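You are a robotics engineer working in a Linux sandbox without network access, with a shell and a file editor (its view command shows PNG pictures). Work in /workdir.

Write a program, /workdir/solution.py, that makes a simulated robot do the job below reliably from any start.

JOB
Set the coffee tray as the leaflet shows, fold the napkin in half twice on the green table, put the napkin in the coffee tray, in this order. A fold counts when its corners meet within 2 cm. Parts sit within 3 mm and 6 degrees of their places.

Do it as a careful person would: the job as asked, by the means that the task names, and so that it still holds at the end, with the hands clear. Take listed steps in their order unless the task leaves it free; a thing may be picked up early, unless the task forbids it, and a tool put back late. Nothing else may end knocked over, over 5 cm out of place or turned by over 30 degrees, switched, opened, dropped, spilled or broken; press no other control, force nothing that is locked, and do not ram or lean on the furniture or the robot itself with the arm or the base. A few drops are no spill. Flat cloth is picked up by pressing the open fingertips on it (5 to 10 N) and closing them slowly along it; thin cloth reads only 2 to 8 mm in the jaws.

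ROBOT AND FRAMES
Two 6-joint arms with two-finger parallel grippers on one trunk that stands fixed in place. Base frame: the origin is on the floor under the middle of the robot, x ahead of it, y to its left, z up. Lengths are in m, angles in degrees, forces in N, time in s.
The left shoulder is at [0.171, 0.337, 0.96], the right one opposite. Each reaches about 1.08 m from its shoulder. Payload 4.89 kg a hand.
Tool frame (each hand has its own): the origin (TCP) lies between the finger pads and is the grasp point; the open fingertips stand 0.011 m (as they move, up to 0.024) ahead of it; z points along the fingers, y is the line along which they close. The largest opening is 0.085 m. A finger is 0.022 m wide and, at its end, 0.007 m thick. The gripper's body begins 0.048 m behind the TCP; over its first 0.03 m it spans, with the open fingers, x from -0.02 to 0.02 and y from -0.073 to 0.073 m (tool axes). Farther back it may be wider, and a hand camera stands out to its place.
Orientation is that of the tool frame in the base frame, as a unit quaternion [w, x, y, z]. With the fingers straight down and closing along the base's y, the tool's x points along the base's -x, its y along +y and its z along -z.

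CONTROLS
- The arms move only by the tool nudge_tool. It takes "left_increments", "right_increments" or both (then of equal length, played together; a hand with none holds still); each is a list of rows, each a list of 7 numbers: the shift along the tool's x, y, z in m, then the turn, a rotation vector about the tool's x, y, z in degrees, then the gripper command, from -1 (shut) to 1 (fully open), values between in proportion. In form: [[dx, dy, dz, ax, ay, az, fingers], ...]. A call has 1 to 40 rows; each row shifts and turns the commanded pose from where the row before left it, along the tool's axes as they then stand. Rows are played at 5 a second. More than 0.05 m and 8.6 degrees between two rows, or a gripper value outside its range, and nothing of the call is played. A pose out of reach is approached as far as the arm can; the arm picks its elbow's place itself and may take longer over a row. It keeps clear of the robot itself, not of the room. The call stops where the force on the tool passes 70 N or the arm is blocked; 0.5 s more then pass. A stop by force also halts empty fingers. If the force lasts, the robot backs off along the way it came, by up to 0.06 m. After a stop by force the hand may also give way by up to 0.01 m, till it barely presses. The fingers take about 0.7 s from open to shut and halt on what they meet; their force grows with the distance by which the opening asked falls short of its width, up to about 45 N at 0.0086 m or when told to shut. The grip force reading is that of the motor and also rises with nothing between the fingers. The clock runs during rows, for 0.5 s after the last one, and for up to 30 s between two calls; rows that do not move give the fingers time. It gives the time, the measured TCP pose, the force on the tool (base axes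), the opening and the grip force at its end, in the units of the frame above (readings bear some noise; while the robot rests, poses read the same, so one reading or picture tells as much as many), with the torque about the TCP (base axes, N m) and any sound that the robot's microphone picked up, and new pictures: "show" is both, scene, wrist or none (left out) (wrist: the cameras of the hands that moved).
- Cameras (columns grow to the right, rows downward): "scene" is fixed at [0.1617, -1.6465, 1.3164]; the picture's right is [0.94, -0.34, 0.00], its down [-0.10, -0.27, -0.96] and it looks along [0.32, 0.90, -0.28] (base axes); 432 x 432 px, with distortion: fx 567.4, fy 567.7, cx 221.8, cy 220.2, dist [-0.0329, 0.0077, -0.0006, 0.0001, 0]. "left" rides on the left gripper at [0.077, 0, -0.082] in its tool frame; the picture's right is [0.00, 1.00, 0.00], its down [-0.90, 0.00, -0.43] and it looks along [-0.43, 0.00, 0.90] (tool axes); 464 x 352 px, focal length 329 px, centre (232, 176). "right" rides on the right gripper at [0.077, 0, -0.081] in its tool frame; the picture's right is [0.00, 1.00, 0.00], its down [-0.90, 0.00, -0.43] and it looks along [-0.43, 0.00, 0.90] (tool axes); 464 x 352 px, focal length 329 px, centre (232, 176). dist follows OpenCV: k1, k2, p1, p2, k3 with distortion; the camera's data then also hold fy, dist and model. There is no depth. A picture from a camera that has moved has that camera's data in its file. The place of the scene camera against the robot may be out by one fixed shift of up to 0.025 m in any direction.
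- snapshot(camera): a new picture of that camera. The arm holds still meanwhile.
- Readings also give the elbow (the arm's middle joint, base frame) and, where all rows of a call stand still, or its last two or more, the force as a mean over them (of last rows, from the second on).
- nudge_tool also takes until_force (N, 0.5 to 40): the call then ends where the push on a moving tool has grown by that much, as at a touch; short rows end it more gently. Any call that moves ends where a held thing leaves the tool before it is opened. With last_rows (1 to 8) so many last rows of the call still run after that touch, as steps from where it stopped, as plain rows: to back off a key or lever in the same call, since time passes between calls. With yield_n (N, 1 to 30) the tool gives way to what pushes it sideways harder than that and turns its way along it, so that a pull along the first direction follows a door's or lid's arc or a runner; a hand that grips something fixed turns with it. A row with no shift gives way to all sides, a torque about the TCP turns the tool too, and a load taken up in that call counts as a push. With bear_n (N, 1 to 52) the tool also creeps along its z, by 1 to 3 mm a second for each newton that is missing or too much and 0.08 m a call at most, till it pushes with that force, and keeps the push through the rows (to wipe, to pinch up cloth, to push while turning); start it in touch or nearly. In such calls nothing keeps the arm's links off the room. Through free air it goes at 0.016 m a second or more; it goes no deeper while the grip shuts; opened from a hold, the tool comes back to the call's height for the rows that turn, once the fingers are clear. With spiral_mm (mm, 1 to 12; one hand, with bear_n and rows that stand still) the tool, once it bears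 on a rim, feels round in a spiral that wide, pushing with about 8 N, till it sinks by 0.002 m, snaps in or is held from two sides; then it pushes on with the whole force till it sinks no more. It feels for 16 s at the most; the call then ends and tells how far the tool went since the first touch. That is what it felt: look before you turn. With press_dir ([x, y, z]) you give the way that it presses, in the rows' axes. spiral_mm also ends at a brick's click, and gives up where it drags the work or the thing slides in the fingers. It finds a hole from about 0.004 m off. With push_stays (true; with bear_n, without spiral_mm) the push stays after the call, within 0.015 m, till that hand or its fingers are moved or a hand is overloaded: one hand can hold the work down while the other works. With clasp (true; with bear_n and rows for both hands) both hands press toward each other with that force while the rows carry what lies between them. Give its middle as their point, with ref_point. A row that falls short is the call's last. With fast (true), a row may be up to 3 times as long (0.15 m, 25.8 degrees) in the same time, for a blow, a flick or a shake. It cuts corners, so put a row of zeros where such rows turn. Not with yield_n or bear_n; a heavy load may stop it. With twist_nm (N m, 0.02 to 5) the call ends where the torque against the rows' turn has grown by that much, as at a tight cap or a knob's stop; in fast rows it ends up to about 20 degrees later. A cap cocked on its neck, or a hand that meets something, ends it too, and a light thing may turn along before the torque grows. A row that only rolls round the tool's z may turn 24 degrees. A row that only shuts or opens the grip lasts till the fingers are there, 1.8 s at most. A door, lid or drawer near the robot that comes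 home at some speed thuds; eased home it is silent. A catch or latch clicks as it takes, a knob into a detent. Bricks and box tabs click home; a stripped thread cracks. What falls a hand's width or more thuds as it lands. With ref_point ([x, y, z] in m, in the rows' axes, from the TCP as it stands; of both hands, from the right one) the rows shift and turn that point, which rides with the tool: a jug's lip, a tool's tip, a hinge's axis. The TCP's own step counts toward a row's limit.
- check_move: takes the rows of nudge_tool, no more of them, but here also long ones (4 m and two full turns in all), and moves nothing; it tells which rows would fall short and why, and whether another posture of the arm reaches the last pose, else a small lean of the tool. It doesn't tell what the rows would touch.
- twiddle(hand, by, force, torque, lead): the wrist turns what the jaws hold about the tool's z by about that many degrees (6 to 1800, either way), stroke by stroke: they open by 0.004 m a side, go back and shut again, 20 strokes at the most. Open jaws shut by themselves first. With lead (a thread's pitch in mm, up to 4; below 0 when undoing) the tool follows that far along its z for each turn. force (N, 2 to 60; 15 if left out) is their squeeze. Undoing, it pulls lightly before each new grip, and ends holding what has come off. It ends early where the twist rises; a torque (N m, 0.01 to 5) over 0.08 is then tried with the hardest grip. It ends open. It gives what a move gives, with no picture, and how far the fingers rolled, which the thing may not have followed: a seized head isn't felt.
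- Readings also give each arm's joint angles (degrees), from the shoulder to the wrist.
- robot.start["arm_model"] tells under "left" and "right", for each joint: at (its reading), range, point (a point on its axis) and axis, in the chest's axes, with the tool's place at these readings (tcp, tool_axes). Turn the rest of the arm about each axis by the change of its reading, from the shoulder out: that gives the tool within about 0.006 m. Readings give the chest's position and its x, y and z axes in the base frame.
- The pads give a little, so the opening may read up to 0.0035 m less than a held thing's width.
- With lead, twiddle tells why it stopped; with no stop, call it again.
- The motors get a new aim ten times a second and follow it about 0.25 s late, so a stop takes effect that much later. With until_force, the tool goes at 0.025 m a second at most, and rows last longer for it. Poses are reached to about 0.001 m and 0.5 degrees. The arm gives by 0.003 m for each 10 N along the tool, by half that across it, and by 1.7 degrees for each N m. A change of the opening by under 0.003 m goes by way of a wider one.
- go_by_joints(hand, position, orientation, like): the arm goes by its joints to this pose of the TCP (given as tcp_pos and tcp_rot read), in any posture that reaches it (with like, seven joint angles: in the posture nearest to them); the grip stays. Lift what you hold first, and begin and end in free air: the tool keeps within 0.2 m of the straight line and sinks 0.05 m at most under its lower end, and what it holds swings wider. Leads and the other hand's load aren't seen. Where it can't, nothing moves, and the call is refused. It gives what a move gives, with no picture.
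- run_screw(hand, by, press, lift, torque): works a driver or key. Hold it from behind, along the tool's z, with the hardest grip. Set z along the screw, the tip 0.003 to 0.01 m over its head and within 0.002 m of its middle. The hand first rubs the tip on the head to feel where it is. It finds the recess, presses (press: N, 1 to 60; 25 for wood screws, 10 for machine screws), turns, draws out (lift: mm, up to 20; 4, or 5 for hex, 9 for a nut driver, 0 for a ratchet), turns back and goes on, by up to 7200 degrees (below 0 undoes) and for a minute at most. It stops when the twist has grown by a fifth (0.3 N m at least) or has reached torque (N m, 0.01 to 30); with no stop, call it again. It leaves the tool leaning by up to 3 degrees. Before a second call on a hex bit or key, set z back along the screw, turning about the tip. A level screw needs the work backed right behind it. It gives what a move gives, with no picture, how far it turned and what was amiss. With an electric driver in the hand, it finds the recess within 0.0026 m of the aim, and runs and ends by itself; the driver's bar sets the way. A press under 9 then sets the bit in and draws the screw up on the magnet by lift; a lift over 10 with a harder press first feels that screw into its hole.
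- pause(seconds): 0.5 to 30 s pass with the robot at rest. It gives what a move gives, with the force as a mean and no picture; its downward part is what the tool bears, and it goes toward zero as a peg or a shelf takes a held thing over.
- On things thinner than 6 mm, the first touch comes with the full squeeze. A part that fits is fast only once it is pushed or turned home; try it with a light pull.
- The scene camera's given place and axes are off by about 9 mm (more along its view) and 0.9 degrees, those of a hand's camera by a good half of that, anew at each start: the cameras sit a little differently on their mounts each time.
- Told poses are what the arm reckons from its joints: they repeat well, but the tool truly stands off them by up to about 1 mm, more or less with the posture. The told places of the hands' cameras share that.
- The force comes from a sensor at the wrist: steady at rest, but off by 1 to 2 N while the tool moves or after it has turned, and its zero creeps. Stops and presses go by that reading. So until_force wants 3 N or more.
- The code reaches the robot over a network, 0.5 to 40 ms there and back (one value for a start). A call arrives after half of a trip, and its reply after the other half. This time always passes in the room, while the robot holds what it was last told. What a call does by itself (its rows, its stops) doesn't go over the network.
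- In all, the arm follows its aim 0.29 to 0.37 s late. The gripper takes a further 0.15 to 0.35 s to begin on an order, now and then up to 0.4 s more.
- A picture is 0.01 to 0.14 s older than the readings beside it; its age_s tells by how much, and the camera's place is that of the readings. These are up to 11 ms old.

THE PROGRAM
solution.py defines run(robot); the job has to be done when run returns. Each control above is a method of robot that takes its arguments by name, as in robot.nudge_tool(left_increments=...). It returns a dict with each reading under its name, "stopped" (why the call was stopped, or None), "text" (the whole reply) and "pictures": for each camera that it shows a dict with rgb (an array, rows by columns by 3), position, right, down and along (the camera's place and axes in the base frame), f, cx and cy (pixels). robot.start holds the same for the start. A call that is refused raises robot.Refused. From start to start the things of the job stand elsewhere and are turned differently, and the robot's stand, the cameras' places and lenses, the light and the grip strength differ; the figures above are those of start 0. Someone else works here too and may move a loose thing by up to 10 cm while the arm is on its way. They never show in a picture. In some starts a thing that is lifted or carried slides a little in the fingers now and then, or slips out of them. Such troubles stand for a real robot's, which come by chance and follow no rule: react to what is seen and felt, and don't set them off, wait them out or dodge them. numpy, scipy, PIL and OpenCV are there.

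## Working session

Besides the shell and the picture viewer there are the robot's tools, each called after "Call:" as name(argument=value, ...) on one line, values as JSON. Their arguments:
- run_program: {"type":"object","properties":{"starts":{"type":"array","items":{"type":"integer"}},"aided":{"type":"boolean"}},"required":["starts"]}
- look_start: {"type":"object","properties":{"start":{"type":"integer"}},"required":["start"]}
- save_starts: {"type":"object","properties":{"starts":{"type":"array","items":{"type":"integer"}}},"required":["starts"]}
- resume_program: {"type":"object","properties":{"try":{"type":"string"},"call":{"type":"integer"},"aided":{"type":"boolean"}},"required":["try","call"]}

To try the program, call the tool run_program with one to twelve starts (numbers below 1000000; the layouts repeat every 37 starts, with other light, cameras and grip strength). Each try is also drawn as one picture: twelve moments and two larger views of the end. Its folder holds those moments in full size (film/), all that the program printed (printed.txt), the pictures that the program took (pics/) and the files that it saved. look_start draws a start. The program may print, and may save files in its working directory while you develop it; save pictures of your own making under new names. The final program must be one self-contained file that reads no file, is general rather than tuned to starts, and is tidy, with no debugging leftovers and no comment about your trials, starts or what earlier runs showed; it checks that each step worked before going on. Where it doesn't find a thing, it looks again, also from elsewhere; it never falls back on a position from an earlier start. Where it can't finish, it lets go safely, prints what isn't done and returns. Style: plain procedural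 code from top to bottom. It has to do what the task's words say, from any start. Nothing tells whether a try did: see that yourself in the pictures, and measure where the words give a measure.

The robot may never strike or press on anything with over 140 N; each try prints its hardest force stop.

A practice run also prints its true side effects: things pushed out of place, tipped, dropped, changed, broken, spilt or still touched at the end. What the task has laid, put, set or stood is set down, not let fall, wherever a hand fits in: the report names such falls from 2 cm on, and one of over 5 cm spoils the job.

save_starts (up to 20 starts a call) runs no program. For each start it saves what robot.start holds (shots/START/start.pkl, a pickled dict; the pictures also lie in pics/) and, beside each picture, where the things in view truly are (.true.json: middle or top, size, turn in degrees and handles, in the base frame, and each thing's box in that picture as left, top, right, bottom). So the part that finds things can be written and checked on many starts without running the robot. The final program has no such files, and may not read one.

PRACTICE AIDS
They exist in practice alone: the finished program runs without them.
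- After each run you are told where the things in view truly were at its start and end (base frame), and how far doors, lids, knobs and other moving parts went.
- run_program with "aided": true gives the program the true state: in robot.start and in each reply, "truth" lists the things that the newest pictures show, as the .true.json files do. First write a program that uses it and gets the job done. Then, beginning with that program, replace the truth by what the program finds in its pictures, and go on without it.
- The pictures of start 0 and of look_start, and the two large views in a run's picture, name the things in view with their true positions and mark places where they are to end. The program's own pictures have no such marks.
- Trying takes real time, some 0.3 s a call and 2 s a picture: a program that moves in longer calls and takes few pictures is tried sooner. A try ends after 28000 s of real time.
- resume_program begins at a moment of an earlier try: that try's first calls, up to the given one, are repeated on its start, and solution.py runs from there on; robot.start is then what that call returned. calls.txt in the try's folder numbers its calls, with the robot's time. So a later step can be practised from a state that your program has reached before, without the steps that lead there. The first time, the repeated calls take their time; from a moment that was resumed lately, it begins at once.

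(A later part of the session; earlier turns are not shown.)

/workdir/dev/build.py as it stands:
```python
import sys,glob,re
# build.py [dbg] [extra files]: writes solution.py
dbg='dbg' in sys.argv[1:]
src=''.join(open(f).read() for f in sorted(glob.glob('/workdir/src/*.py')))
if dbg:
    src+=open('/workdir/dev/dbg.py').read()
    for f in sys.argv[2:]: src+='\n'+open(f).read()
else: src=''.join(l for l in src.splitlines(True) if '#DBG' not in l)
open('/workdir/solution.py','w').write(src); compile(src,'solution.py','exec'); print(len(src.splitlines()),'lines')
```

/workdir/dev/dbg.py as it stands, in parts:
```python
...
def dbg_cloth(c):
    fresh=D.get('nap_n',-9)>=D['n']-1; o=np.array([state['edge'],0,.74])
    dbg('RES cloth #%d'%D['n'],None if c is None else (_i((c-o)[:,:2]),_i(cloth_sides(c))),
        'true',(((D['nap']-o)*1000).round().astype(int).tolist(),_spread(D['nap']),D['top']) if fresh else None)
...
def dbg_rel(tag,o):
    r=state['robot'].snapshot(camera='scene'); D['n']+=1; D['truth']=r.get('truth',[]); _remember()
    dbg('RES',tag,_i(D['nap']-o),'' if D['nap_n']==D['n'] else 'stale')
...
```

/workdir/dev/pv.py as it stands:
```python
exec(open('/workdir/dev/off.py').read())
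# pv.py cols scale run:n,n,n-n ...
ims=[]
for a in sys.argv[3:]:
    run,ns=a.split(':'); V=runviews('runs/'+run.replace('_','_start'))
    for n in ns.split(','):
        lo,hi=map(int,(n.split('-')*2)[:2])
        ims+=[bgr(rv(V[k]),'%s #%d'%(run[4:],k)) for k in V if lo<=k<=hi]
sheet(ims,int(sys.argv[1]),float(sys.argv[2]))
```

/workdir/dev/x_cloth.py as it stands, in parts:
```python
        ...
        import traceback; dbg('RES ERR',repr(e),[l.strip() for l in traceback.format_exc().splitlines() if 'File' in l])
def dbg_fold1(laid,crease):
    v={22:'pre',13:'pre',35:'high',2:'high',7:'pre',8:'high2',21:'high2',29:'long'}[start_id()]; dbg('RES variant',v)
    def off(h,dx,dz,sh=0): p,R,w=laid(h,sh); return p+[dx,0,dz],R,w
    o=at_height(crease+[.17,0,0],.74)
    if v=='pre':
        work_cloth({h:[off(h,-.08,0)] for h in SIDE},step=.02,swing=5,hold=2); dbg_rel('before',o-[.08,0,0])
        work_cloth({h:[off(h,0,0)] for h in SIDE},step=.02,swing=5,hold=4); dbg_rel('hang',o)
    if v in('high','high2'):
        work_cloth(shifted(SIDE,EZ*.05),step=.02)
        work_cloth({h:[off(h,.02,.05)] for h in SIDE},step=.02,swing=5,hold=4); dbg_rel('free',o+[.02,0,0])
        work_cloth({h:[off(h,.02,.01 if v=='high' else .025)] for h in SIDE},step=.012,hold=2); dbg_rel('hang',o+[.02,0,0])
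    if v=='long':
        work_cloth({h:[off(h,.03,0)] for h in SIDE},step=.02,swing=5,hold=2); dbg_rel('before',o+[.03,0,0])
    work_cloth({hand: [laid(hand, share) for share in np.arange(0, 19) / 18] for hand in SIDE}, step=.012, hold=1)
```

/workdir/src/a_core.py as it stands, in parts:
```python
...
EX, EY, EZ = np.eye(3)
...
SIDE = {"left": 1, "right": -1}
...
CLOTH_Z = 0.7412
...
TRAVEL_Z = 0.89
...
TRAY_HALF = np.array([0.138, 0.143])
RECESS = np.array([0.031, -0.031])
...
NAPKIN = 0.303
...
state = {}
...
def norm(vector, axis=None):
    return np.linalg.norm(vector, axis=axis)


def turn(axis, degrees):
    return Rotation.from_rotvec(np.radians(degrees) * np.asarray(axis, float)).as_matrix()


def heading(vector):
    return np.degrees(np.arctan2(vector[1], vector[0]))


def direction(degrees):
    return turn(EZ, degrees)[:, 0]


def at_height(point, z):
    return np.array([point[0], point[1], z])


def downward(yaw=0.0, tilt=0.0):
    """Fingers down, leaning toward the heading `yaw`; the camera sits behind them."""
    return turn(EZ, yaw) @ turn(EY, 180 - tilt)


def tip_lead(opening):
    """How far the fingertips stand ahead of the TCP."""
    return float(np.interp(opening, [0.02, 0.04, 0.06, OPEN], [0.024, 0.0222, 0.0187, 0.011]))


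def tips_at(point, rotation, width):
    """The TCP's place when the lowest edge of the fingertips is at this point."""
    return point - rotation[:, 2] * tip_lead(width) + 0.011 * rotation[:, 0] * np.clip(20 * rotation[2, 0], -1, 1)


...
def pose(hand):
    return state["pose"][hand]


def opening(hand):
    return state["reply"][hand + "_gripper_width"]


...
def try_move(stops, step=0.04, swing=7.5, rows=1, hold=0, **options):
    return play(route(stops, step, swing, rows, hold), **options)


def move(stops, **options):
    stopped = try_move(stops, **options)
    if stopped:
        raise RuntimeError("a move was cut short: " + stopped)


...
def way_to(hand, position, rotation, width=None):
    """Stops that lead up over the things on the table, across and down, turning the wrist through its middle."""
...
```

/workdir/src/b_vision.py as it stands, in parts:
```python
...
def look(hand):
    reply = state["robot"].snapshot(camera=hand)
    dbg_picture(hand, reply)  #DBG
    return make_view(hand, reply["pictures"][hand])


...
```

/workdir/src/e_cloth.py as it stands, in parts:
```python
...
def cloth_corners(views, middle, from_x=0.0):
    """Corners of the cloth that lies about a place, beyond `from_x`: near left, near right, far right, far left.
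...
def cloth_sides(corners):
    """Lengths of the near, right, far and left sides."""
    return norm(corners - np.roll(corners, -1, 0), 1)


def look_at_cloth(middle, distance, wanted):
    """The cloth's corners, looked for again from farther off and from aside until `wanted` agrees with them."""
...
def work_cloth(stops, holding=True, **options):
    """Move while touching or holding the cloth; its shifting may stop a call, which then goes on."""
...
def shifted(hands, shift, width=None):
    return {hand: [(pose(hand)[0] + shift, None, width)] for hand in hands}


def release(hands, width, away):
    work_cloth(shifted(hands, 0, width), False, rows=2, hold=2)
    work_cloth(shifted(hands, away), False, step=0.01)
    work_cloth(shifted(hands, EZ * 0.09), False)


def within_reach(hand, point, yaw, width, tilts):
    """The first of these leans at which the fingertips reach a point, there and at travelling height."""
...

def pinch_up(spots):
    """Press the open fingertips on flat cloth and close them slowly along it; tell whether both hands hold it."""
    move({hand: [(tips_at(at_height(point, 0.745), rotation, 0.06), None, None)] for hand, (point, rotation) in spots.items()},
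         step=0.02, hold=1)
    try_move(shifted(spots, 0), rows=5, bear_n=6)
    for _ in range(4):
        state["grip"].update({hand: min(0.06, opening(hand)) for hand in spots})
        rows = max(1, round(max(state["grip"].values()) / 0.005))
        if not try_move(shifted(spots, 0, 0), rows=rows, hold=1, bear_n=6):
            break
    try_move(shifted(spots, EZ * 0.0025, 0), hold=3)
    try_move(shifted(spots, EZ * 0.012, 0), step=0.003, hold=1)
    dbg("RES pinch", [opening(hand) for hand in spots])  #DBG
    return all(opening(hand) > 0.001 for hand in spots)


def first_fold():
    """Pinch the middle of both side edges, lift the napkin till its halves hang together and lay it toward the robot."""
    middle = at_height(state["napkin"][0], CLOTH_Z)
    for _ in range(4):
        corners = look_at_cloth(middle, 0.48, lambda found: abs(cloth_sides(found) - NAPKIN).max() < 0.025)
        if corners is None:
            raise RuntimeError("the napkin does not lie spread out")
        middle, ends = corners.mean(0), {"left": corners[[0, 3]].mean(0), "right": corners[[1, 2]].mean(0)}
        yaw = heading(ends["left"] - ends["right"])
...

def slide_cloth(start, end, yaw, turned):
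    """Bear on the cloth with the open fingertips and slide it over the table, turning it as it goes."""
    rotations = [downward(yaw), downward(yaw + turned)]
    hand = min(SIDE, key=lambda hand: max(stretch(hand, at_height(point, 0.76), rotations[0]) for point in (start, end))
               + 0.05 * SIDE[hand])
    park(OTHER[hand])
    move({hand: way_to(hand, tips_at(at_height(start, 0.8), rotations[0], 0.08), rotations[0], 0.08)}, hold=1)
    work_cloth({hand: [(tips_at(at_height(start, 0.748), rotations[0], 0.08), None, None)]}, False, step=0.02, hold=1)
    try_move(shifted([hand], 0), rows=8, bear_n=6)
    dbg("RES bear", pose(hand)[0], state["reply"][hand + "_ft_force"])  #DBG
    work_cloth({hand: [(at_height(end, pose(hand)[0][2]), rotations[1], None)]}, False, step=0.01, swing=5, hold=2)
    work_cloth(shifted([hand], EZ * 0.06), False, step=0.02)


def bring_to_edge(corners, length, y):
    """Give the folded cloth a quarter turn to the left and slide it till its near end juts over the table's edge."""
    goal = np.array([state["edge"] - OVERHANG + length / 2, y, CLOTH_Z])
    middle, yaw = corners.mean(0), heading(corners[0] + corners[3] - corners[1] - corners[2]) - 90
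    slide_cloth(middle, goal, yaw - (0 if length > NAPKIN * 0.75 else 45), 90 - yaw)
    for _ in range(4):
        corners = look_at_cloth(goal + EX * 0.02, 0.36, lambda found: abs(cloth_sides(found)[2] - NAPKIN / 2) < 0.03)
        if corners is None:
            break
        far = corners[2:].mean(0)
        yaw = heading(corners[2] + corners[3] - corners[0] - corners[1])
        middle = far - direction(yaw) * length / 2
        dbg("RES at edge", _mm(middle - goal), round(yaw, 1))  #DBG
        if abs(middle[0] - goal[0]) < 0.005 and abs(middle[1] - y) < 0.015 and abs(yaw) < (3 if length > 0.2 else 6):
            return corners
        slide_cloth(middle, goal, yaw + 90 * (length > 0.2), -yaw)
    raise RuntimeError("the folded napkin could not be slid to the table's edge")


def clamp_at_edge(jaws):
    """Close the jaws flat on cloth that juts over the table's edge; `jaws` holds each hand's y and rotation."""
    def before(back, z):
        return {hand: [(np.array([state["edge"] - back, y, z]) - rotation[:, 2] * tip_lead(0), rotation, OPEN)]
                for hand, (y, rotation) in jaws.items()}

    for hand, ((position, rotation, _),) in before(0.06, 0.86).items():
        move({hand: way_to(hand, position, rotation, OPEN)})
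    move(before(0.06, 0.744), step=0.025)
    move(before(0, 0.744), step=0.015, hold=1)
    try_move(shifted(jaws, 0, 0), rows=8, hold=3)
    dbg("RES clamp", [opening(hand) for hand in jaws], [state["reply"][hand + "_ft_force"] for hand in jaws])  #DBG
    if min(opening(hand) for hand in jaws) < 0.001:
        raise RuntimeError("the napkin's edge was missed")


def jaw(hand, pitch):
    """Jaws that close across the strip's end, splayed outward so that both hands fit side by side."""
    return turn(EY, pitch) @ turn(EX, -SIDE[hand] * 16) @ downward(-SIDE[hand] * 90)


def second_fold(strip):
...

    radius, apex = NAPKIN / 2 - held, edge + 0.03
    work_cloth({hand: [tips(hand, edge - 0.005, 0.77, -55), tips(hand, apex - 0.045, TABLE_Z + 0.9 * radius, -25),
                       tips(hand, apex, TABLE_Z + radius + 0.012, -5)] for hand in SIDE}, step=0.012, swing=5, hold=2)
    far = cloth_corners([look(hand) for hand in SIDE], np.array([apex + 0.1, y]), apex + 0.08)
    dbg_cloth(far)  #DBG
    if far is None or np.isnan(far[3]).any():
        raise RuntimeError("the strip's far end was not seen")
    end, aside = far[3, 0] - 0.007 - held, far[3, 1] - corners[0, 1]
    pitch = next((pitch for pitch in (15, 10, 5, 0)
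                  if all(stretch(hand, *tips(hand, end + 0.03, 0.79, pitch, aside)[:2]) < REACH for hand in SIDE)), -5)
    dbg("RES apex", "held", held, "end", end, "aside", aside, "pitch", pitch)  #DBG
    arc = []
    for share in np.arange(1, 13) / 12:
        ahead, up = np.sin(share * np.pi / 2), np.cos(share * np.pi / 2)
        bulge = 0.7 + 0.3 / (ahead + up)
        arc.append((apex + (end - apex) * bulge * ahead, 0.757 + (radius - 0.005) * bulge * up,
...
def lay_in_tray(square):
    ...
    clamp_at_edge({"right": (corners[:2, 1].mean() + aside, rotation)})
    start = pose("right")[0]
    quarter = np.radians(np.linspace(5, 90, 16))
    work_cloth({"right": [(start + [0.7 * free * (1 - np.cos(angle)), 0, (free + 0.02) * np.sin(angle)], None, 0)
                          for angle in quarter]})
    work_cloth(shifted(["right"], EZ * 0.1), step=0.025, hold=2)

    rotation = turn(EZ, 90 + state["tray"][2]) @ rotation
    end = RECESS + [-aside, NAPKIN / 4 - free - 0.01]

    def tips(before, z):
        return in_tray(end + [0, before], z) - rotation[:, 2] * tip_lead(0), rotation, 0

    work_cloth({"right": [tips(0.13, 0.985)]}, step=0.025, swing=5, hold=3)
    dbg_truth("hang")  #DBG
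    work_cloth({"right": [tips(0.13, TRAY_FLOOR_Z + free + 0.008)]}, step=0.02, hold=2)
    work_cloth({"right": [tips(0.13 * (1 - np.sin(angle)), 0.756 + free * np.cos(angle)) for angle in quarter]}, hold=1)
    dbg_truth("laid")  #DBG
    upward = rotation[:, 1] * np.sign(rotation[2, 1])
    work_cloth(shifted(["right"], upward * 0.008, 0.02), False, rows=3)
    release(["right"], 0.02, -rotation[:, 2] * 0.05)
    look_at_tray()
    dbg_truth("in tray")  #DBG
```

View /workdir/dev/m.png

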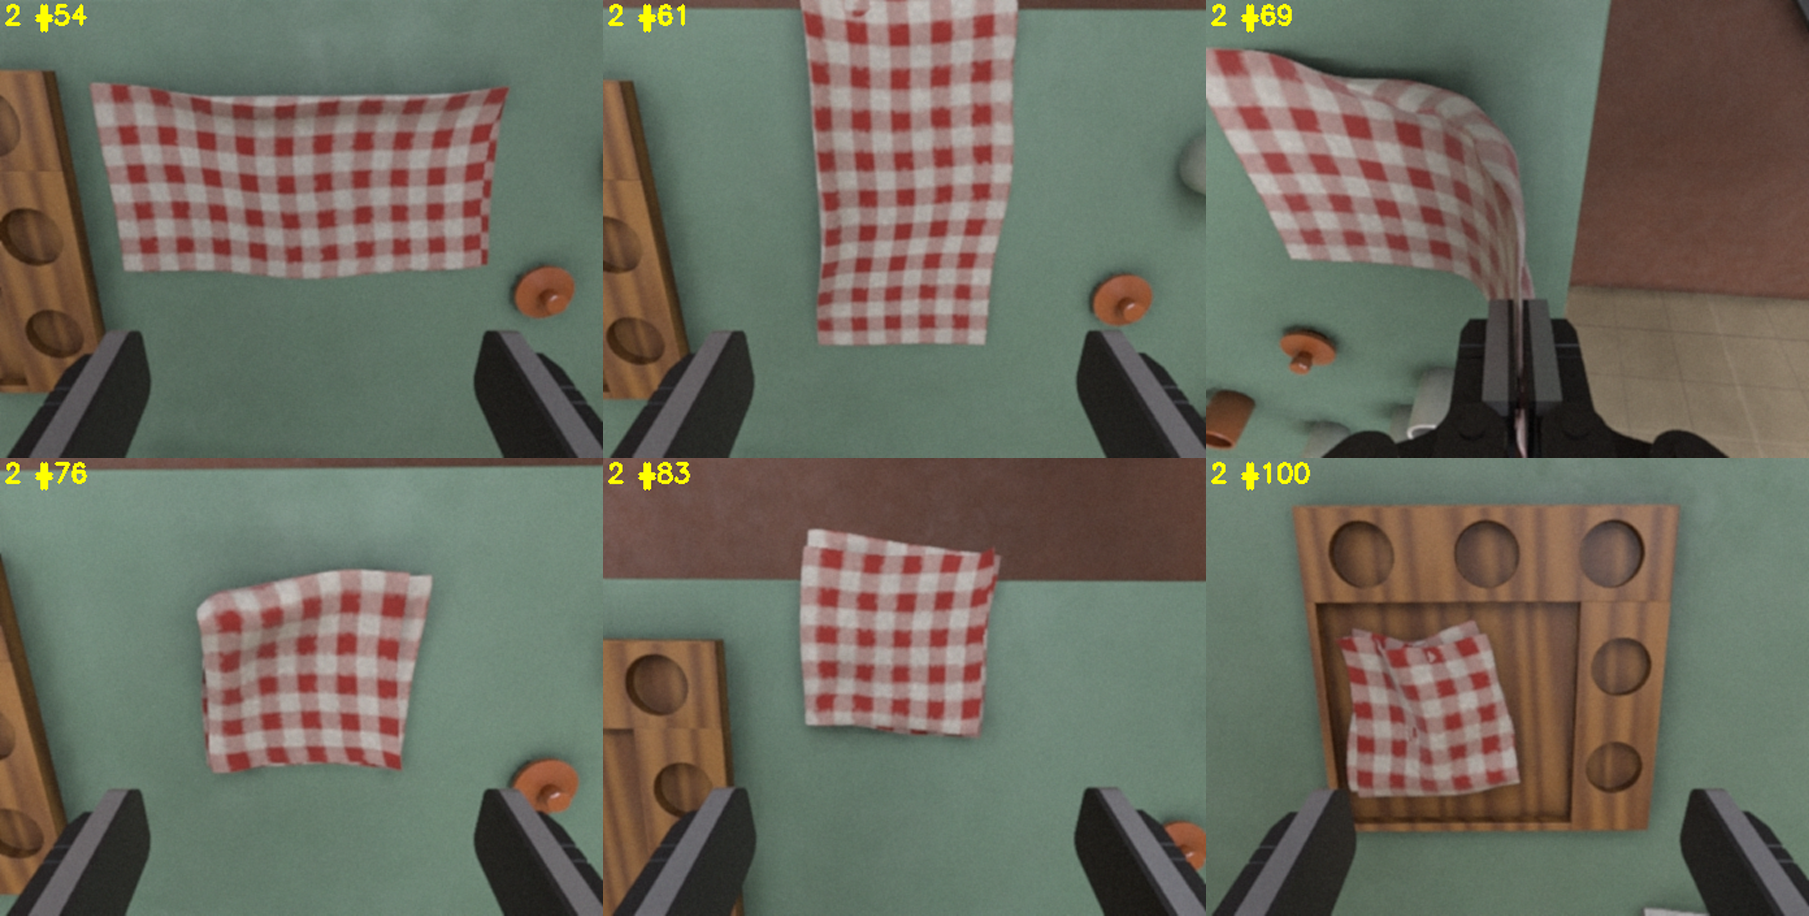

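```bash
cd /workdir; for s in 13 22 29 8; do echo == $s; grep RES runs/026_start$s/log.txt | cut -c1-260; done; sed -n '/#33 /,/#52 /p' runs/026_start13/log.txt | cut -c1-170; ls shots | head -50
```

```text
== 13
RES cloth #33 ([[90, 223], [80, -80], [386, -96], [397, 208]], [303, 306, 304, 307]) true ([[92, 219, 1], [83, -83, 1], [386, -98, 1], [396, 204, 1]], 432, 0.743)
RES pinch [0.0019, 0.0019]
RES variant pre
RES before [[-17, 150, 10], [-31, -150, 11], [-5, -169, 33], [7, 114, 28]] 
RES hang [[-17, 151, 9], [-30, -149, 9], [-8, -168, 32], [11, 115, 29]] 
RES cloth #52 ([[5, 198], [5, -110], [130, -113], [150, 218]], [308, 125, 331, 147]) true ([[148, 214, 1], [141, -89, 1], [128, -115, 1], [139, 185, 2]], 330, 0.76)
RES cloth #54 ([[4, 198], [4, -108], [130, -113], [150, 218]], [306, 126, 331, 147]) true ([[148, 214, 1], [141, -89, 1], [128, -115, 1], [139, 185, 2]], 330, 0.76)
RES cloth #56 ([[4, 198], [4, -107], [130, -112], [150, 218]], [305, 126, 332, 147]) true ([[148, 214, 1], [141, -89, 1], [128, -115, 1], [139, 185, 2]], 330, 0.76)
RES ERR RuntimeError('the first fold did not come out even') ['File "solution.py", line 1281, in run', 'File "solution.py", line 1079, in first_fold']
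== 22
RES cloth #33 ([[118, 165], [95, -137], [400, -166], [424, 137]], [304, 306, 304, 308]) true ([[118, 163, 1], [96, -139, 1], [399, -166, 1], [420, 135, 1]], 433, 0.743)
RES pinch [0.002, 0.002]
RES variant pre
RES before [[-1, 153, 8], [2, -150, 9], [3, -154, 9], [3, 147, 12]] 
RES hang [[-1, 153, 8], [-2, -150, 8], [-1, -154, 8], [6, 147, 12]] 
RES cloth #52 ([[83, 147], [80, -159], [233, -153], [231, 156]], [306, 154, 309, 149]) true ([[227, 154, 1], [229, -148, 1], [231, -153, 2], [227, 149, 2]], 307, 0.759)
RES bear [ 0.7343 -0.0016  0.7531] [-1.4, -0.6, 6.5]
RES cloth #59 ([[5, 88], [5, -59], [281, -69], [278, 86]], [147, 277, 155, 274]) true ([[-30, 85, -9], [270, 83, 1], [275, 85, 2], [-26, 85, -2]], 305, 0.759)
RES at edge [5.7, -1.7, 0.0] -1.2
RES bear [0.7052 0.0121 0.7554] [-1.3, 1.2, 3.3]
RES cloth #66 ([[5, 88], [5, -59], [281, -69], [278, 86]], [148, 277, 156, 274]) true ([[-30, 85, -9], [270, 83, 1], [275, 85, 2], [-26, 85, -2]], 305, 0.759)
RES at edge [5.7, -1.7, 0.0] -1.2
RES bear [0.7058 0.0116 0.7565] [-1.5, 0.8, 3.4]
RES cloth #73 ([[5, 88], [5, -59], [282, -69], [278, 86]], [148, 277, 155, 274]) true ([[-30, 85, -9], [270, 83, 1], [275, 85, 2], [-26, 85, -2]], 305, 0.759)
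RES at edge [5.9, -1.7, 0.0] -1.3
RES bear [0.7057 0.0114 0.7563] [-1.6, 0.9, 3.0]
RES cloth #80 ([[5, 88], [5, -59], [281, -69], [278, 86]], [148, 277, 155, 274]) true ([[-30, 85, -9], [270, 83, 1], [275, 85, 2], [-26, 85, -2]], 305, 0.759)
RES at edge [5.9, -1.5, 0.0] -1.3
RES bear [0.7058 0.0122 0.7569] [-1.6, 0.9, 3.2]
RES ERR RuntimeError("the folded napkin could not be slid to the table's edge") ['File "solution.py", line 1281, in run', 'File "solution.py", line 1140, in second_fold', 'File "solution.py", line 1113, in bring_to_edge']
== 29
RES cloth #33 ([[22, 207], [41, -96], [347, -82], [329, 221]], [304, 306, 304, 307]) true ([[25, 204, 1], [44, -98, 1], [347, -84, 1], [328, 218, 1]], 432, 0.743)
RES pinch [0.0019, 0.0019]
RES variant long
RES before [[6, 153, 7], [-1, -150, 6], [6, -154, 7], [11, 146, 11]] 
RES cloth #51 ([[59, 210], [53, -96], [207, -91], [205, 219]], [306, 155, 310, 147]) true ([[204, 216, 1], [205, -87, 1], [207, -92, 2], [203, 210, 2]], 308, 0.759)
RES bear [0.756  0.0606 0.7544] [-0.5, -1.1, 5.7]
RES cloth #58 ([[5, 142], [5, -5], [281, -15], [279, 141]], [147, 277, 156, 274]) true ([[-29, 138, -9], [272, 136, 1], [277, 138, 2], [-25, 138, -3]], 306, 0.759)
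RES at edge [5.8, 0.8, 0.0] -1.2
RES bear [0.7538 0.0663 0.754 ] [1.6, -4.5, 3.5]
RES cloth #65 ([[5, 139], [4, -9], [277, -13], [270, 142]], [147, 273, 155, 266]) true ([[-32, 134, -21], [264, 138, 1], [269, 140, 2], [-27, 133, -16]], 302, 0.759)
RES at edge [-0.3, -0.1, 0.0] -0.0
RES clamp [0.0038, 0.0026] [[-4.0, -0.8, -1.7], [0.6, -3.3, 6.0]]
RES cloth #73 ([[110, 140], [110, 11], [209, -7], [199, 144]], [130, 101, 152, 90]) true ([[29, 131, 144], [195, 142, 1], [198, 144, 2], [28, 128, 168]], 238, 0.908)
RES apex held 0.030337798443714092 end 0.7873216600255581 aside 0.005928609962081832 pitch 15
RES cloth #80 ([[65, 159], [64, -3], [210, -9], [217, 144]], [162, 146, 153, 153]) true ([[202, 135, 22], [198, 141, 1], [202, 143, 2], [212, 135, 3]], 22, 0.77)
RES bear [0.765  0.0729 0.7553] [-1.7, 1.6, 5.8]
RES cloth #87 ([[5, 83], [5, -68], [127, -65], [131, 86]], [151, 122, 151, 126]) true ([[-17, 77, 22], [-21, 73, -9], [-22, 77, -8], [-17, 86, 2]], 32, 0.763)
RES at edge [6.3, -6.3, 0.0] 1.0
RES bear [0.6785 0.0091 0.7555] [-0.7, -1.1, 5.5]
RES cloth #94 ([[5, 90], [5, -62], [119, -62], [125, 90]], [152, 114, 152, 120]) true ([[-26, 85, 15], [-23, 79, -14], [-24, 83, -14], [-21, 93, -2]], 30, 0.761)
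RES at edge [-0.5, -1.4, 0.0] 0.2
RES clamp [0.0083] [[1.9, -0.7, 0.7]]
RES hang #102 [[-64, 71, 275], [-59, 66, 234], [-60, 49, 240], [-73, 49, 262]] 42 1.021 
RES laid #105 [[-69, -61, 46], [-59, -65, 7], [-60, -82, 13], [-73, -81, 35]] 40 0.792 
RES in tray #111 [[-81, -81, 25], [-62, -82, 1], [-62, -89, 7], [-79, -87, 16]] 31 0.788 
== 8
RES cloth #33 ([[44, 198], [42, -106], [350, -113], [352, 192]], [304, 307, 305, 308]) true ([[45, 195, 1], [44, -107, 1], [348, -113, 1], [348, 189, 1]], 432, 0.743)
RES pinch [0.0021, 0.0021]
RES variant high2
RES free [[-5, 154, 58], [-7, -149, 58], [-7, -154, 57], [17, 146, 62]] 
RES hang [[4, 154, 33], [0, -149, 33], [0, -154, 33], [15, 147, 37]] 
RES cloth #54 ([[58, 191], [53, -115], [207, -111], [206, 200]], [306, 155, 311, 148]) true ([[202, 198, 1], [204, -104, 1], [206, -111, 1], [202, 191, 2]], 309, 0.759)
RES bear [0.7577 0.0414 0.7538] [-0.4, -0.5, 6.6]
RES cloth #61 ([[5, 142], [5, -5], [278, -19], [278, 136]], [147, 274, 155, 274]) true ([[-30, 138, -11], [269, 133, 1], [275, 134, 1], [-26, 138, -4]], 305, 0.759)
RES at edge [4.1, -0.2, 0.0] -2.1
RES clamp [0.0029, 0.0036] [[-12.5, 5.7, 5.9], [-0.1, 3.0, 4.5]]
RES cloth #69 ([[110, 133], [110, 3], [213, -24], [205, 134]], [130, 107, 158, 95]) true ([[32, 131, 135], [200, 134, 1], [204, 136, 2], [30, 135, 161]], 236, 0.901)
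RES apex held 0.026049965812727782 end 0.7976451203248822 aside -0.007834631917677082 pitch 10
RES cloth #76 ([[64, 144], [78, -21], [220, -20], [215, 138]], [165, 142, 158, 152]) true ([[201, 125, 20], [200, 134, 1], [204, 137, 2], [211, 129, 2]], 22, 0.772)
RES bear [0.7705 0.0611 0.7549] [0.7, -0.8, 6.5]
RES cloth #84 ([[5, 82], [5, -71], [123, -68], [133, 81]], [153, 119, 149, 129]) true ([[-16, 76, 18], [-20, 75, -10], [-22, 79, -10], [-17, 85, 2]], 29, 0.764)
RES at edge [5.9, -8.2, 0.0] 0.5
RES bear [0.6788 0.0066 0.755 ] [-1.0, -1.8, 6.1]
RES cloth #91 ([[5, 87], [5, -64], [115, -63], [126, 87]], [151, 110, 151, 121]) true ([[-26, 83, 12], [-23, 81, -14], [-25, 85, -14], [-22, 92, -3]], 26, 0.762)
RES at edge [-2.1, -2.5, 0.0] 0.3
RES clamp [0.0051] [[2.4, -3.8, 0.7]]
RES hang #99 [[-70, 68, 271], [-61, 62, 224], [-66, 57, 232], [-79, 54, 253]] 48 1.017 
RES laid #102 [[-61, -66, 52], [-63, -68, 0], [-64, -76, 5], [-78, -77, 28]] 52 0.798 
RES in tray #108 [[-75, -83, 31], [-60, -65, 0], [-66, -80, 2], [-80, -85, 17]] 39 0.784 
  #33 picture right
RES cloth #33 ([[90, 223], [80, -80], [386, -96], [397, 208]], [303, 306, 304, 307]) true ([[92, 219, 1], [83, -83, 1], [386, -98, 1], [396, 204, 1]], 432, 0.743)
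  #34 51.2 right [ 0.9089 -0.0694  0.8314] -> [0.9096, -0.0697, 0.8316] [0.6, 1.1, 0.0] 0.0608 0.0 
  #35 55.6 left [0.9182 0.2005 0.8287] -> [0.919, 0.2003, 0.8303] [-1.6, 1.0, 5.3] 0.0604 0.1 
  #36 57.2 left [0.9182 0.2005 0.7637] -> [0.9183, 0.2012, 0.7636] [-1.5, 1.3, 5.9] 0.0604 0.0 
  #36 57.2 right [ 0.9089 -0.0694  0.7664] -> [0.9086, -0.0697, 0.7662] [0.6, 1.1, -0.2] 0.0608 0.2 
  #37 58.9 left [0.9182 0.2007 0.7637] -> [0.918, 0.2011, 0.7632] [-1.5, 0.4, 4.4] 0.0604 0.0 {'bear_n': 6}
  #37 58.9 right [ 0.9088 -0.0695  0.7663] -> [0.9099, -0.0665, 0.7611] [0.9, 0.1, 5.4] 0.0616 1.5 {'bear_n': 6}
  #38 76.1 left [0.9181 0.2009 0.7635] -> [0.9176, 0.2, 0.7657] [-1.4, -0.2, 5.4] 0.0019 19.5 {'bear_n': 6}
  #38 76.1 right [ 0.9099 -0.0665  0.7611] -> [0.9097, -0.0682, 0.7673] [1.4, 1.7, 6.2] 0.0019 19.7 {'bear_n': 6}
  #39 77.5 left [0.9176 0.2    0.7682] -> [0.9178, 0.2005, 0.7682] [-1.9, -0.3, 4.5] 0.0019 19.5 
  #39 77.5 right [ 0.9097 -0.0682  0.7698] -> [0.9091, -0.0681, 0.7675] [1.1, 2.0, 3.0] 0.0019 20.0 
  #40 79.3 left [0.9177 0.2002 0.7802] -> [0.9183, 0.2006, 0.7796] [-1.4, -0.5, 5.3] 0.0019 19.5 
  #40 79.3 right [ 0.9091 -0.0681  0.7795] -> [0.9089, -0.0673, 0.7776] [0.8, 1.7, -0.5] 0.0019 19.7 
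RES pinch [0.0019, 0.0019]
  #41 81.5 left [0.9182 0.2005 0.904 ] -> [0.9184, 0.2007, 0.9051] [-1.3, -2.3, 5.1] 0.0019 19.6 
  #41 81.5 right [ 0.9089 -0.0713  0.9063] -> [0.9096, -0.0711, 0.9065] [0.6, 3.5, -0.4] 0.0019 20.2 
RES variant pre
  #42 83.9 left [0.79   0.2006 0.904 ] -> [0.7907, 0.1984, 0.9047] [-1.8, -8.2, 4.8] 0.0019 20.0 
  #42 83.9 right [ 0.79   -0.0731  0.904 ] -> [0.7893, -0.0712, 0.905] [0.8, 10.2, -0.1] 0.0019 19.9 
RES before [[-17, 150, 10], [-31, -150, 11], [-5, -169, 33], [7, 114, 28]] 
  #44 86.3 left [0.87   0.2006 0.904 ] -> [0.8692, 0.1991, 0.9039] [-1.9, -11.2, 5.4] 0.0019 20.2 
  #44 86.3 right [ 0.87   -0.0731  0.904 ] -> [0.8699, -0.0718, 0.9035] [0.5, 12.8, 0.0] 0.0019 19.4 
RES hang [[-17, 151, 9], [-30, -149, 9], [-8, -168, 32], [11, 115, 29]] 
  #46 94.5 left [0.6899 0.2006 0.7738] -> [0.691, 0.2022, 0.7743] [0.3, -13.4, 5.5] 0.0019 19.8 
  #46 94.5 right [ 0.6899 -0.0731  0.7738] -> [0.6886, -0.0719, 0.7745] [0.5, 15.9, 1.2] 0.0019 19.5 
  #47 98.4 left [0.691  0.2022 0.7743] -> [0.6919, 0.1991, 0.7759] [-1.6, 0.8, 6.3] 0.0247 0.0 
  #47 98.4 right [ 0.6886 -0.0719  0.7745] -> [0.6873, -0.07, 0.7753] [0.5, 1.5, 0.7] 0.0247 0.0 
  #48 100.2 left [0.6669 0.1991 0.8259] -> [0.6654, 0.2058, 0.823] [0.0, 0.4, 5.0] 0.0247 0.1 
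  #48 100.2 right [ 0.6623 -0.07    0.8253] -> [0.6655, -0.0748, 0.8228] [0.7, 1.8, 0.8] 0.0247 0.2 
  #49 101.4 left [0.6654 0.2058 0.913 ] -> [0.6655, 0.2056, 0.9134] [-0.2, 0.5, 5.3] 0.0247 0.1 
  #49 101.4 right [ 0.6655 -0.0748  0.9128] -> [0.6654, -0.0749, 0.9131] [0.5, 1.5, 0.3] 0.0247 0.0 
  #50 104.4 left [0.5  0.62 1.  ] -> [0.5001, 0.6191, 1.0015] [-0.1, 0.7, 1.4] 0.0851 0.0 
  #51 107.6 right [0.7179 0.0637 0.9843] -> [0.719, 0.064, 0.984] [0.3, 0.0, -0.3] 0.0851 0.0 
  #52 picture right
0
1
10
11
12
13
14
15
16
17
18
19
2
20
21
22
23
24
25
26
27
28
29
3
30
31
32
33
34
35
36
4
5
6
7
8
9
```

```bash
cd /workdir; ls runs/026_start13/pics | grep png | tail -8; ls runs/026_start13/film; for s in 22 8 2; do sed -n '/#33 /,/#47 /p' runs/026_start$s/log.txt | grep -v RES | cut -c1-150 | sed -n '2,22p'; echo; done; python dev/pv.py 2 1.6 026_13:33,52
```

```text
033_left.png
035_left.png
039_right.png
053_scene.png
055_scene.png
065_right.png
067_right.png
069_right.png
00_0s.png
01_5s.png
02_19s.png
03_27s.png
04_43s.png
05_51s.png
06_76s.png
07_81s.png
08_86s.png
09_95s.png
10_108s.png
11_111s.png
  #34 53.3 right [ 0.8256 -0.137   0.8287] -> [0.826, -0.1377, 0.8285] [1.0, -0.8, -2.6] 0.0605 0.0 
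  #35 58.0 left [0.847  0.1361 0.8287] -> [0.8468, 0.1356, 0.8288] [1.3, 1.5, 3.6] 0.0605 0.0 
  #36 59.6 left [0.847  0.1361 0.7637] -> [0.8473, 0.1356, 0.764] [0.9, 2.7, 3.3] 0.0605 0.1 
  #36 59.6 right [ 0.8256 -0.137   0.7637] -> [0.8255, -0.1369, 0.7636] [1.2, -0.8, -2.3] 0.0605 0.0 
  #37 62.0 left [0.8471 0.1359 0.7638] -> [0.8468, 0.1358, 0.7616] [1.2, 1.8, 3.5] 0.0605 0.0 {'bear_n': 6}
  #37 62.0 right [ 0.8256 -0.137   0.7637] -> [0.827, -0.1368, 0.7591] [0.8, -0.4, 7.6] 0.0609 2.2 {'bear_n': 6}
  #38 70.3 left [0.8468 0.1358 0.7616] -> [0.8464, 0.136, 0.7659] [1.1, 2.2, 5.8] 0.002 33.6 {'bear_n': 6}
  #38 70.3 right [ 0.827  -0.1368  0.7591] -> [0.826, -0.1366, 0.7647] [1.1, -0.1, 5.8] 0.002 34.2 {'bear_n': 6}
  #39 71.8 left [0.8464 0.136  0.7684] -> [0.8471, 0.1364, 0.7668] [1.5, 1.6, 2.7] 0.002 34.4 
  #39 71.8 right [ 0.826  -0.1366  0.7672] -> [0.8256, -0.1367, 0.7648] [2.0, -0.4, 0.5] 0.002 33.6 
  #40 73.6 left [0.8471 0.1364 0.7788] -> [0.8469, 0.1364, 0.779] [0.9, 1.7, 3.2] 0.002 34.1 
  #40 73.6 right [ 0.8256 -0.1367  0.7768] -> [0.8255, -0.1364, 0.7741] [1.4, -1.2, -3.0] 0.002 33.2 
  #41 75.9 left [0.847  0.1361 0.904 ] -> [0.8472, 0.136, 0.9043] [1.4, 2.0, 3.0] 0.002 34.0 
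  #41 75.9 right [ 0.8256 -0.137   0.904 ] -> [0.8258, -0.1373, 0.9047] [1.4, -0.4, -3.2] 0.002 34.1 
  #42 77.8 left [0.7671 0.1365 0.904 ] -> [0.7673, 0.1371, 0.9039] [0.6, 1.7, 3.7] 0.002 33.6 
  #42 77.8 right [ 0.7671 -0.1374  0.904 ] -> [0.7673, -0.1374, 0.9049] [1.3, -0.7, -2.7] 0.002 33.1 
  #44 80.1 left [0.8471 0.1365 0.904 ] -> [0.8468, 0.1369, 0.9042] [0.6, 2.0, 2.9] 0.002 33.7 
  #44 80.1 right [ 0.8471 -0.1374  0.904 ] -> [0.8473, -0.1376, 0.9042] [1.2, -1.0, -2.9] 0.002 33.6 
  #46 88.4 left [0.667  0.1365 0.7738] -> [0.6672, 0.1372, 0.7744] [1.1, 1.7, 2.9] 0.002 33.2 
  #46 88.4 right [ 0.667  -0.1374  0.7738] -> [0.6667, -0.1369, 0.7736] [1.8, -0.8, -3.1] 0.002 33.7 
  #47 90.9 left [0.6671 0.1368 0.774 ] -> [0.6672, 0.1372, 0.7745] [1.8, 1.7, 2.9] 0.0248 0.1 

  #34 51.6 right [ 0.8217 -0.0947  0.8287] -> [0.8212, -0.0946, 0.8286] [2.4, -3.1, -2.3] 0.06 0.1 
  #35 55.6 left [0.8236 0.18   0.8287] -> [0.8242, 0.1802, 0.8268] [5.5, -5.2, -2.9] 0.0597 0.0 
  #36 57.2 left [0.8236 0.18   0.7637] -> [0.824, 0.1804, 0.7639] [5.3, -5.9, -2.8] 0.0597 0.1 
  #36 57.2 right [ 0.8217 -0.0947  0.7637] -> [0.8218, -0.0947, 0.7633] [2.0, -2.2, -2.8] 0.06 0.0 
  #37 58.8 left [0.8237 0.1801 0.7638] -> [0.8242, 0.1802, 0.7598] [4.8, -5.1, 6.6] 0.0612 1.7 {'bear_n': 6}
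  #37 58.8 right [ 0.8218 -0.0947  0.7636] -> [0.8226, -0.0946, 0.7596] [1.2, -3.1, 6.3] 0.0612 2.5 {'bear_n': 6}
  #38 68.4 left [0.8242 0.1802 0.7598] -> [0.8244, 0.1799, 0.7656] [6.1, -5.5, 5.2] 0.0047 2.0 {'bear_n': 6}
  #38 68.4 right [ 0.8226 -0.0946  0.7596] -> [0.8226, -0.0946, 0.7653] [0.7, -2.6, 6.0] 0.0047 2.4 {'bear_n': 6}
  #39 70.4 left [0.8244 0.1799 0.7681] -> [0.8248, 0.1798, 0.7655] [5.1, -5.2, 2.5] 0.0021 19.5 
  #39 70.4 right [ 0.8226 -0.0946  0.7678] -> [0.8224, -0.0947, 0.7652] [2.6, -2.3, 2.6] 0.0021 18.8 
  #40 72.2 left [0.8248 0.1798 0.7775] -> [0.8235, 0.1808, 0.7741] [5.6, -5.9, -3.3] 0.0021 19.7 
  #40 72.2 right [ 0.8224 -0.0947  0.7772] -> [0.822, -0.0946, 0.7745] [2.4, -1.8, -2.6] 0.0021 19.7 
  #41 74.4 left [0.8236 0.18   0.904 ] -> [0.8233, 0.1792, 0.9047] [5.5, -5.7, -3.5] 0.0021 20.4 
  #41 74.4 right [ 0.8217 -0.0947  0.904 ] -> [0.8208, -0.0947, 0.9045] [2.1, -2.2, -2.7] 0.0021 20.6 
  #42 75.6 left [0.8235 0.1797 0.9542] -> [0.8232, 0.1795, 0.9547] [5.6, -5.9, -3.7] 0.0021 19.8 
  #42 75.6 right [ 0.8214 -0.0947  0.9542] -> [0.8212, -0.0946, 0.9542] [1.9, -2.9, -2.6] 0.0021 19.5 
  #43 77.8 left [0.89   0.1816 0.954 ] -> [0.8893, 0.1811, 0.9543] [5.4, -5.4, -3.0] 0.0021 19.9 
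  #43 77.8 right [ 0.89   -0.0931  0.954 ] -> [0.8902, -0.0931, 0.9541] [1.6, -1.5, -3.2] 0.0021 20.0 
  #45 79.4 left [0.89   0.1816 0.929 ] -> [0.8902, 0.182, 0.9293] [5.8, -5.9, -2.9] 0.0021 19.2 
  #45 79.4 right [ 0.89   -0.0931  0.929 ] -> [0.89, -0.0934, 0.9295] [2.6, -1.9, -2.3] 0.0021 19.8 
  #47 87.6 left [0.6948 0.1816 0.7774] -> [0.6958, 0.1813, 0.7769] [5.6, -5.7, -2.9] 0.0021 19.4 

  #34 54.4 right [ 0.8067 -0.0947  0.8287] -> [0.8072, -0.0937, 0.8289] [2.9, -0.3, -0.3] 0.0605 0.2 
  #35 58.4 left [0.7971 0.1798 0.8287] -> [0.7971, 0.1803, 0.8283] [-2.1, -3.7, 5.8] 0.0602 0.1 
  #36 60.1 left [0.7971 0.1798 0.7637] -> [0.7974, 0.1806, 0.763] [-1.9, -2.9, 6.0] 0.0602 0.1 
  #36 60.1 right [ 0.8067 -0.0947  0.7637] -> [0.8069, -0.0947, 0.7633] [2.7, -0.1, 0.1] 0.0605 0.1 
  #37 61.7 left [0.7972 0.1801 0.7635] -> [0.7973, 0.1806, 0.7634] [-2.3, -3.2, 6.2] 0.0602 0.1 {'bear_n': 6}
  #37 61.7 right [ 0.8068 -0.0947  0.7636] -> [0.8067, -0.0948, 0.7601] [3.8, -0.2, 5.8] 0.0608 0.9 {'bear_n': 6}
  #38 87.6 left [0.7972 0.1803 0.7634] -> [0.7978, 0.1799, 0.766] [-1.8, -3.3, 7.0] 0.0019 20.2 {'bear_n': 6}
  #38 87.6 right [ 0.8067 -0.0948  0.7601] -> [0.8068, -0.0944, 0.7655] [3.1, 0.2, 5.0] 0.0019 31.4 {'bear_n': 6}
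  #39 89.0 left [0.7978 0.1799 0.7685] -> [0.7977, 0.1798, 0.7681] [-1.7, -3.6, 5.5] 0.0019 19.2 
  #39 89.0 right [ 0.8068 -0.0944  0.768 ] -> [0.8061, -0.0949, 0.7654] [3.9, -0.1, 2.7] 0.0019 32.0 
  #40 90.9 left [0.7978 0.1799 0.7804] -> [0.7977, 0.1799, 0.7802] [-2.2, -3.5, 5.8] 0.0019 19.8 
  #40 90.9 right [ 0.8061 -0.0949  0.7774] -> [0.807, -0.0945, 0.7762] [2.7, -0.1, -0.3] 0.0019 31.2 
  #41 93.2 left [0.7971 0.1798 0.904 ] -> [0.7971, 0.18, 0.9041] [-1.9, -3.6, 5.6] 0.0019 19.7 
  #41 93.2 right [ 0.8067 -0.0947  0.904 ] -> [0.8065, -0.0952, 0.9052] [3.0, 0.2, 0.3] 0.0019 31.9 
  #42 94.4 left [0.7971 0.1799 0.954 ] -> [0.7974, 0.18, 0.954] [-2.1, -3.4, 5.1] 0.0019 19.4 
  #42 94.4 right [ 0.8066 -0.0949  0.9544] -> [0.8066, -0.0951, 0.955] [2.8, 0.1, 0.2] 0.0019 32.0 
  #43 96.9 left [0.89   0.1799 0.954 ] -> [0.8904, 0.1803, 0.9542] [-1.9, -3.4, 5.5] 0.0019 20.2 
  #43 96.9 right [ 0.89   -0.0948  0.954 ] -> [0.8899, -0.0951, 0.9544] [3.0, -0.7, 0.3] 0.0019 32.0 
  #45 98.8 left [0.89   0.1799 0.914 ] -> [0.8909, 0.1805, 0.9145] [-1.9, -3.3, 6.3] 0.0019 19.5 
  #45 98.8 right [ 0.89   -0.0948  0.914 ] -> [0.8895, -0.0949, 0.9142] [3.1, -0.3, 0.3] 0.0019 31.5 
  #47 107.1 left [0.6899 0.1799 0.7738] -> [0.6906, 0.1795, 0.7738] [-2.5, -3.9, 5.4] 0.0019 19.7 
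```

View /workdir/dev/m.png

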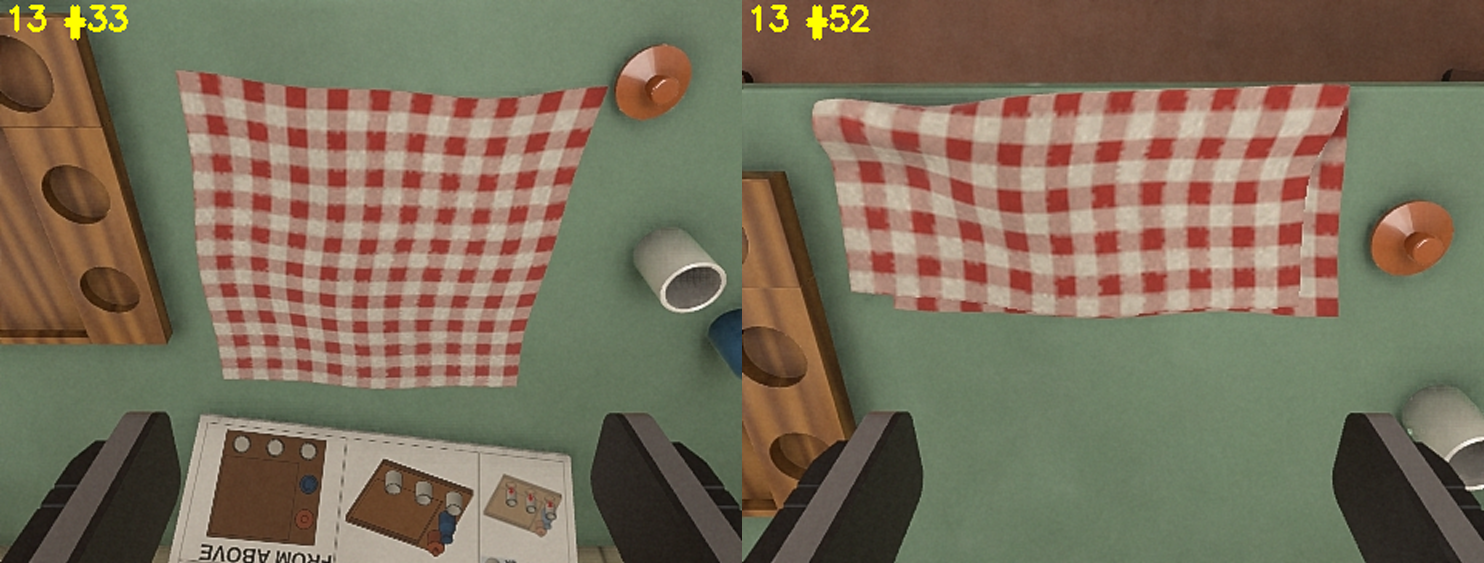

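```bash
cd /workdir; python - <<'EOF'
import re
p='src/e_cloth.py'; s=open(p).read()

s=s.replace('''def pinch_up(spots):
    """Press the open fingertips on flat cloth and close them slowly along it; tell whether both hands hold it."""
    move({hand: [(tips_at(at_height(point, 0.745), rotation, 0.06), None, None)] for hand, (point, rotation) in spots.items()},
         step=0.02, hold=1)
    try_move(shifted(spots, 0), rows=5, bear_n=6)
''','''def bearing(hands, force):
    """The reading at which hands that are now in free air will bear with this force; the zero shifts as they turn."""
    return float(max(1, force + np.mean([state["reply"][hand + "_ft_force"][2] for hand in hands])))


def pinch_up(spots):
    """Press the open fingertips on flat cloth and close them slowly along it; tell whether both hands hold it."""
    force = bearing(spots, 7)
    move({hand: [(tips_at(at_height(point, 0.745), rotation, 0.06), None, None)]
          for hand, (point, rotation) in spots.items()}, step=0.02, hold=1)
    try_move(shifted(spots, 0), rows=5, bear_n=force)
''')
s=s.replace("rows=rows, hold=1, bear_n=6)","rows=rows, hold=1, bear_n=force)")

a=s.index('def first_fold():'); b=s.index('def slide_cloth')
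s=s[:a]+'''def is_spread(corners):
    return abs(cloth_sides(corners) - NAPKIN).max() < 0.025


def take_by_sides():
    """Pinch up the middle of both side edges; give each hand's spot and rotation."""
    middle = at_height(state["napkin"][0], CLOTH_Z)
    for _ in range(4):
        corners = look_at_cloth(middle, 0.48, is_spread)
        if corners is None:
            raise RuntimeError("the napkin does not lie spread out")
        middle, ends = corners.mean(0), {"left": corners[[0, 3]].mean(0), "right": corners[[1, 2]].mean(0)}
        yaw = heading(ends["left"] - ends["right"])
        spots = {}
        for hand, end in ends.items():
            point = end - SIDE[hand] * 0.015 * direction(yaw)
            spots[hand] = point, within_reach(hand, point, yaw - 90 + SIDE[hand] * 90, 0.06, (0, -7, -14, -21))
        for hand in sorted(spots, key=lambda hand: norm(pose(hand)[0] - middle)):
            point, rotation = spots[hand]
            move({hand: way_to(hand, tips_at(at_height(point, TRAVEL_Z), rotation, 0.06), rotation, 0.06)}, hold=1)
        again = cloth_corners([look(hand) for hand in SIDE], middle)
        dbg_cloth(again)  #DBG
        if again is None or (norm(again - corners, 1) < 0.012).sum() < 2:
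            continue
        if pinch_up(spots):
            return spots
        move(shifted(spots, 0, 0.06), rows=4)
        move(shifted(spots, EZ * 0.12))
    raise RuntimeError("the napkin could not be pinched up")


def first_fold():
    """Lift the napkin by its side edges till its halves hang together, and lay it down toward the robot."""
    spots = take_by_sides()
    across = spots["left"][0] - spots["right"][0]
    y = max(spots["right"][0][1] + across[1] / 2, state["tray"][1] + TRAY_HALF[1] + 0.18)
    crease = np.array([min(state["edge"] + 0.1, 0.71), y, 0.752])

    def held(ahead, up, pitch=0.0):
        stops = {}
        for hand, (_, rotation) in spots.items():
            rotation = turn(EY, pitch) @ turn(EZ, 90 - heading(across)) @ rotation
            stops[hand] = [(tips_at(crease + [ahead, SIDE[hand] * norm(across) / 2, up], rotation, 0), rotation, 0)]
        return stops

    work_cloth({hand: [(tips_at(at_height(point, 0.93), rotation, 0), None, 0)]
                for hand, (point, rotation) in spots.items()}, step=0.02, hold=1)
    work_cloth(held(0.18, 0.178), step=0.02, swing=5, hold=4)
    dbg_rel("free", at_height(crease + [.18, 0, 0], .74))  #DBG
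    work_cloth(held(0.18, 0.153), step=0.012, hold=2)
    work_cloth(joined(held(0.17 * share, 0.128 * share, 25 * share - 25) for share in np.linspace(1, 0, 19)),
               step=0.012, hold=1)
    release(SIDE, 0.025, np.array([-0.025, 0, 0.05]))
    strip = look_at_cloth(crease + EX * NAPKIN / 4, 0.36,
                          lambda found: abs(cloth_sides(found) - [NAPKIN, NAPKIN / 2] * 2).max() < 0.025)
    if strip is None:
        raise RuntimeError("the first fold did not come out even")
    return strip


'''+s[b:]

s=s.replace('''def release(hands''','''def joined(stops):
    """One list of stops for each hand from a series of single stops."""
    stops = list(stops)
    return {hand: [stop[hand][0] for stop in stops] for hand in stops[0]}


def release(hands''')

s=s.replace('''    work_cloth({hand: [(tips_at(at_height(start, 0.748), rotations[0], 0.08), None, None)]}, False, step=0.02, hold=1)
    try_move(shifted([hand], 0), rows=8, bear_n=6)
''','''    force = bearing([hand], 6)
    work_cloth({hand: [(tips_at(at_height(start, 0.748), rotations[0], 0.08), None, None)]}, False, step=0.02, hold=1)
    try_move(shifted([hand], 0), rows=8, bear_n=force)
''')
s=s.replace('''    rotations = [downward(yaw), downward(yaw + turned)]
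''','''    rotations = [downward(yaw), downward(yaw + 1.015 * turned)]
    end = end + 0.002 * direction(heading(end - start))
''')
s=s.replace("if abs(middle[0] - goal[0]) < 0.005 and","if abs(middle[0] - goal[0]) < 0.006 and")

a=s.index('def clamp_at_edge'); b=s.index('def jaw(')
s=s[:a]+'''def upper_side(rotation):
    return rotation[:, 1] * np.sign(rotation[2, 1])


def clamp_at_edge(jaws):
    """Close the jaws on cloth that droops over the table's edge; `jaws` holds each hand's y and rotation.

    The lower finger rises straight up along the edge, so that it lifts the cloth and does not fold it under.
    """
    def lower_tip(back, z, width):
        return {hand: [(np.array([state["edge"] - back, y, z]) + upper_side(rotation) * width / 2
                        - rotation[:, 2] * tip_lead(width), rotation, width)] for hand, (y, rotation) in jaws.items()}

    for hand, (stop,) in lower_tip(0.07, 0.82, 0.08).items():
        move({hand: way_to(hand, *stop)})
    move(lower_tip(0.07, 0.704, 0.08), step=0.025)
    move(lower_tip(0.005, 0.704, 0.08), step=0.015, hold=1)
    widths = np.linspace(0.076, 0, 20)
    backs, heights = (np.interp(widths, [0, 0.024, 0.08], values) for values in ([0, 0.004, 0.005], [0.744, 0.742, 0.704]))
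    work_cloth(joined(map(lower_tip, backs, heights, widths)), False, hold=4)
    dbg("RES clamp", [opening(hand) for hand in jaws], [state["reply"][hand + "_ft_force"] for hand in jaws])  #DBG
    if min(opening(hand) for hand in jaws) < 0.001:
        raise RuntimeError("the napkin's edge was missed")


'''+s[b:]
s=s.replace("end, aside = far[3, 0] - 0.007 - held, far[3, 1] - corners[0, 1]","end, aside = far[3, 0] - 0.014 - held, far[3, 1] - corners[0, 1] + 0.003")
s=s.replace("end = RECESS + [-aside, NAPKIN / 4 - free - 0.01]","end = RECESS + [-aside, NAPKIN / 4 - free - 0.004]")
s=s.replace('''    upward = rotation[:, 1] * np.sign(rotation[2, 1])
    work_cloth(shifted(["right"], upward * 0.008, 0.02), False, rows=3)''','''    work_cloth(shifted(["right"], upper_side(rotation) * 0.008, 0.02), False, rows=3)''')
open(p,'w').write(s)
s=open('dev/x_cloth.py').read(); open('dev/x_cloth.py','w').write(s[:s.index('def dbg_fold1')])
EOF
python dev/build.py dbg dev/x_cloth.py
```

```text
1324 lines
```

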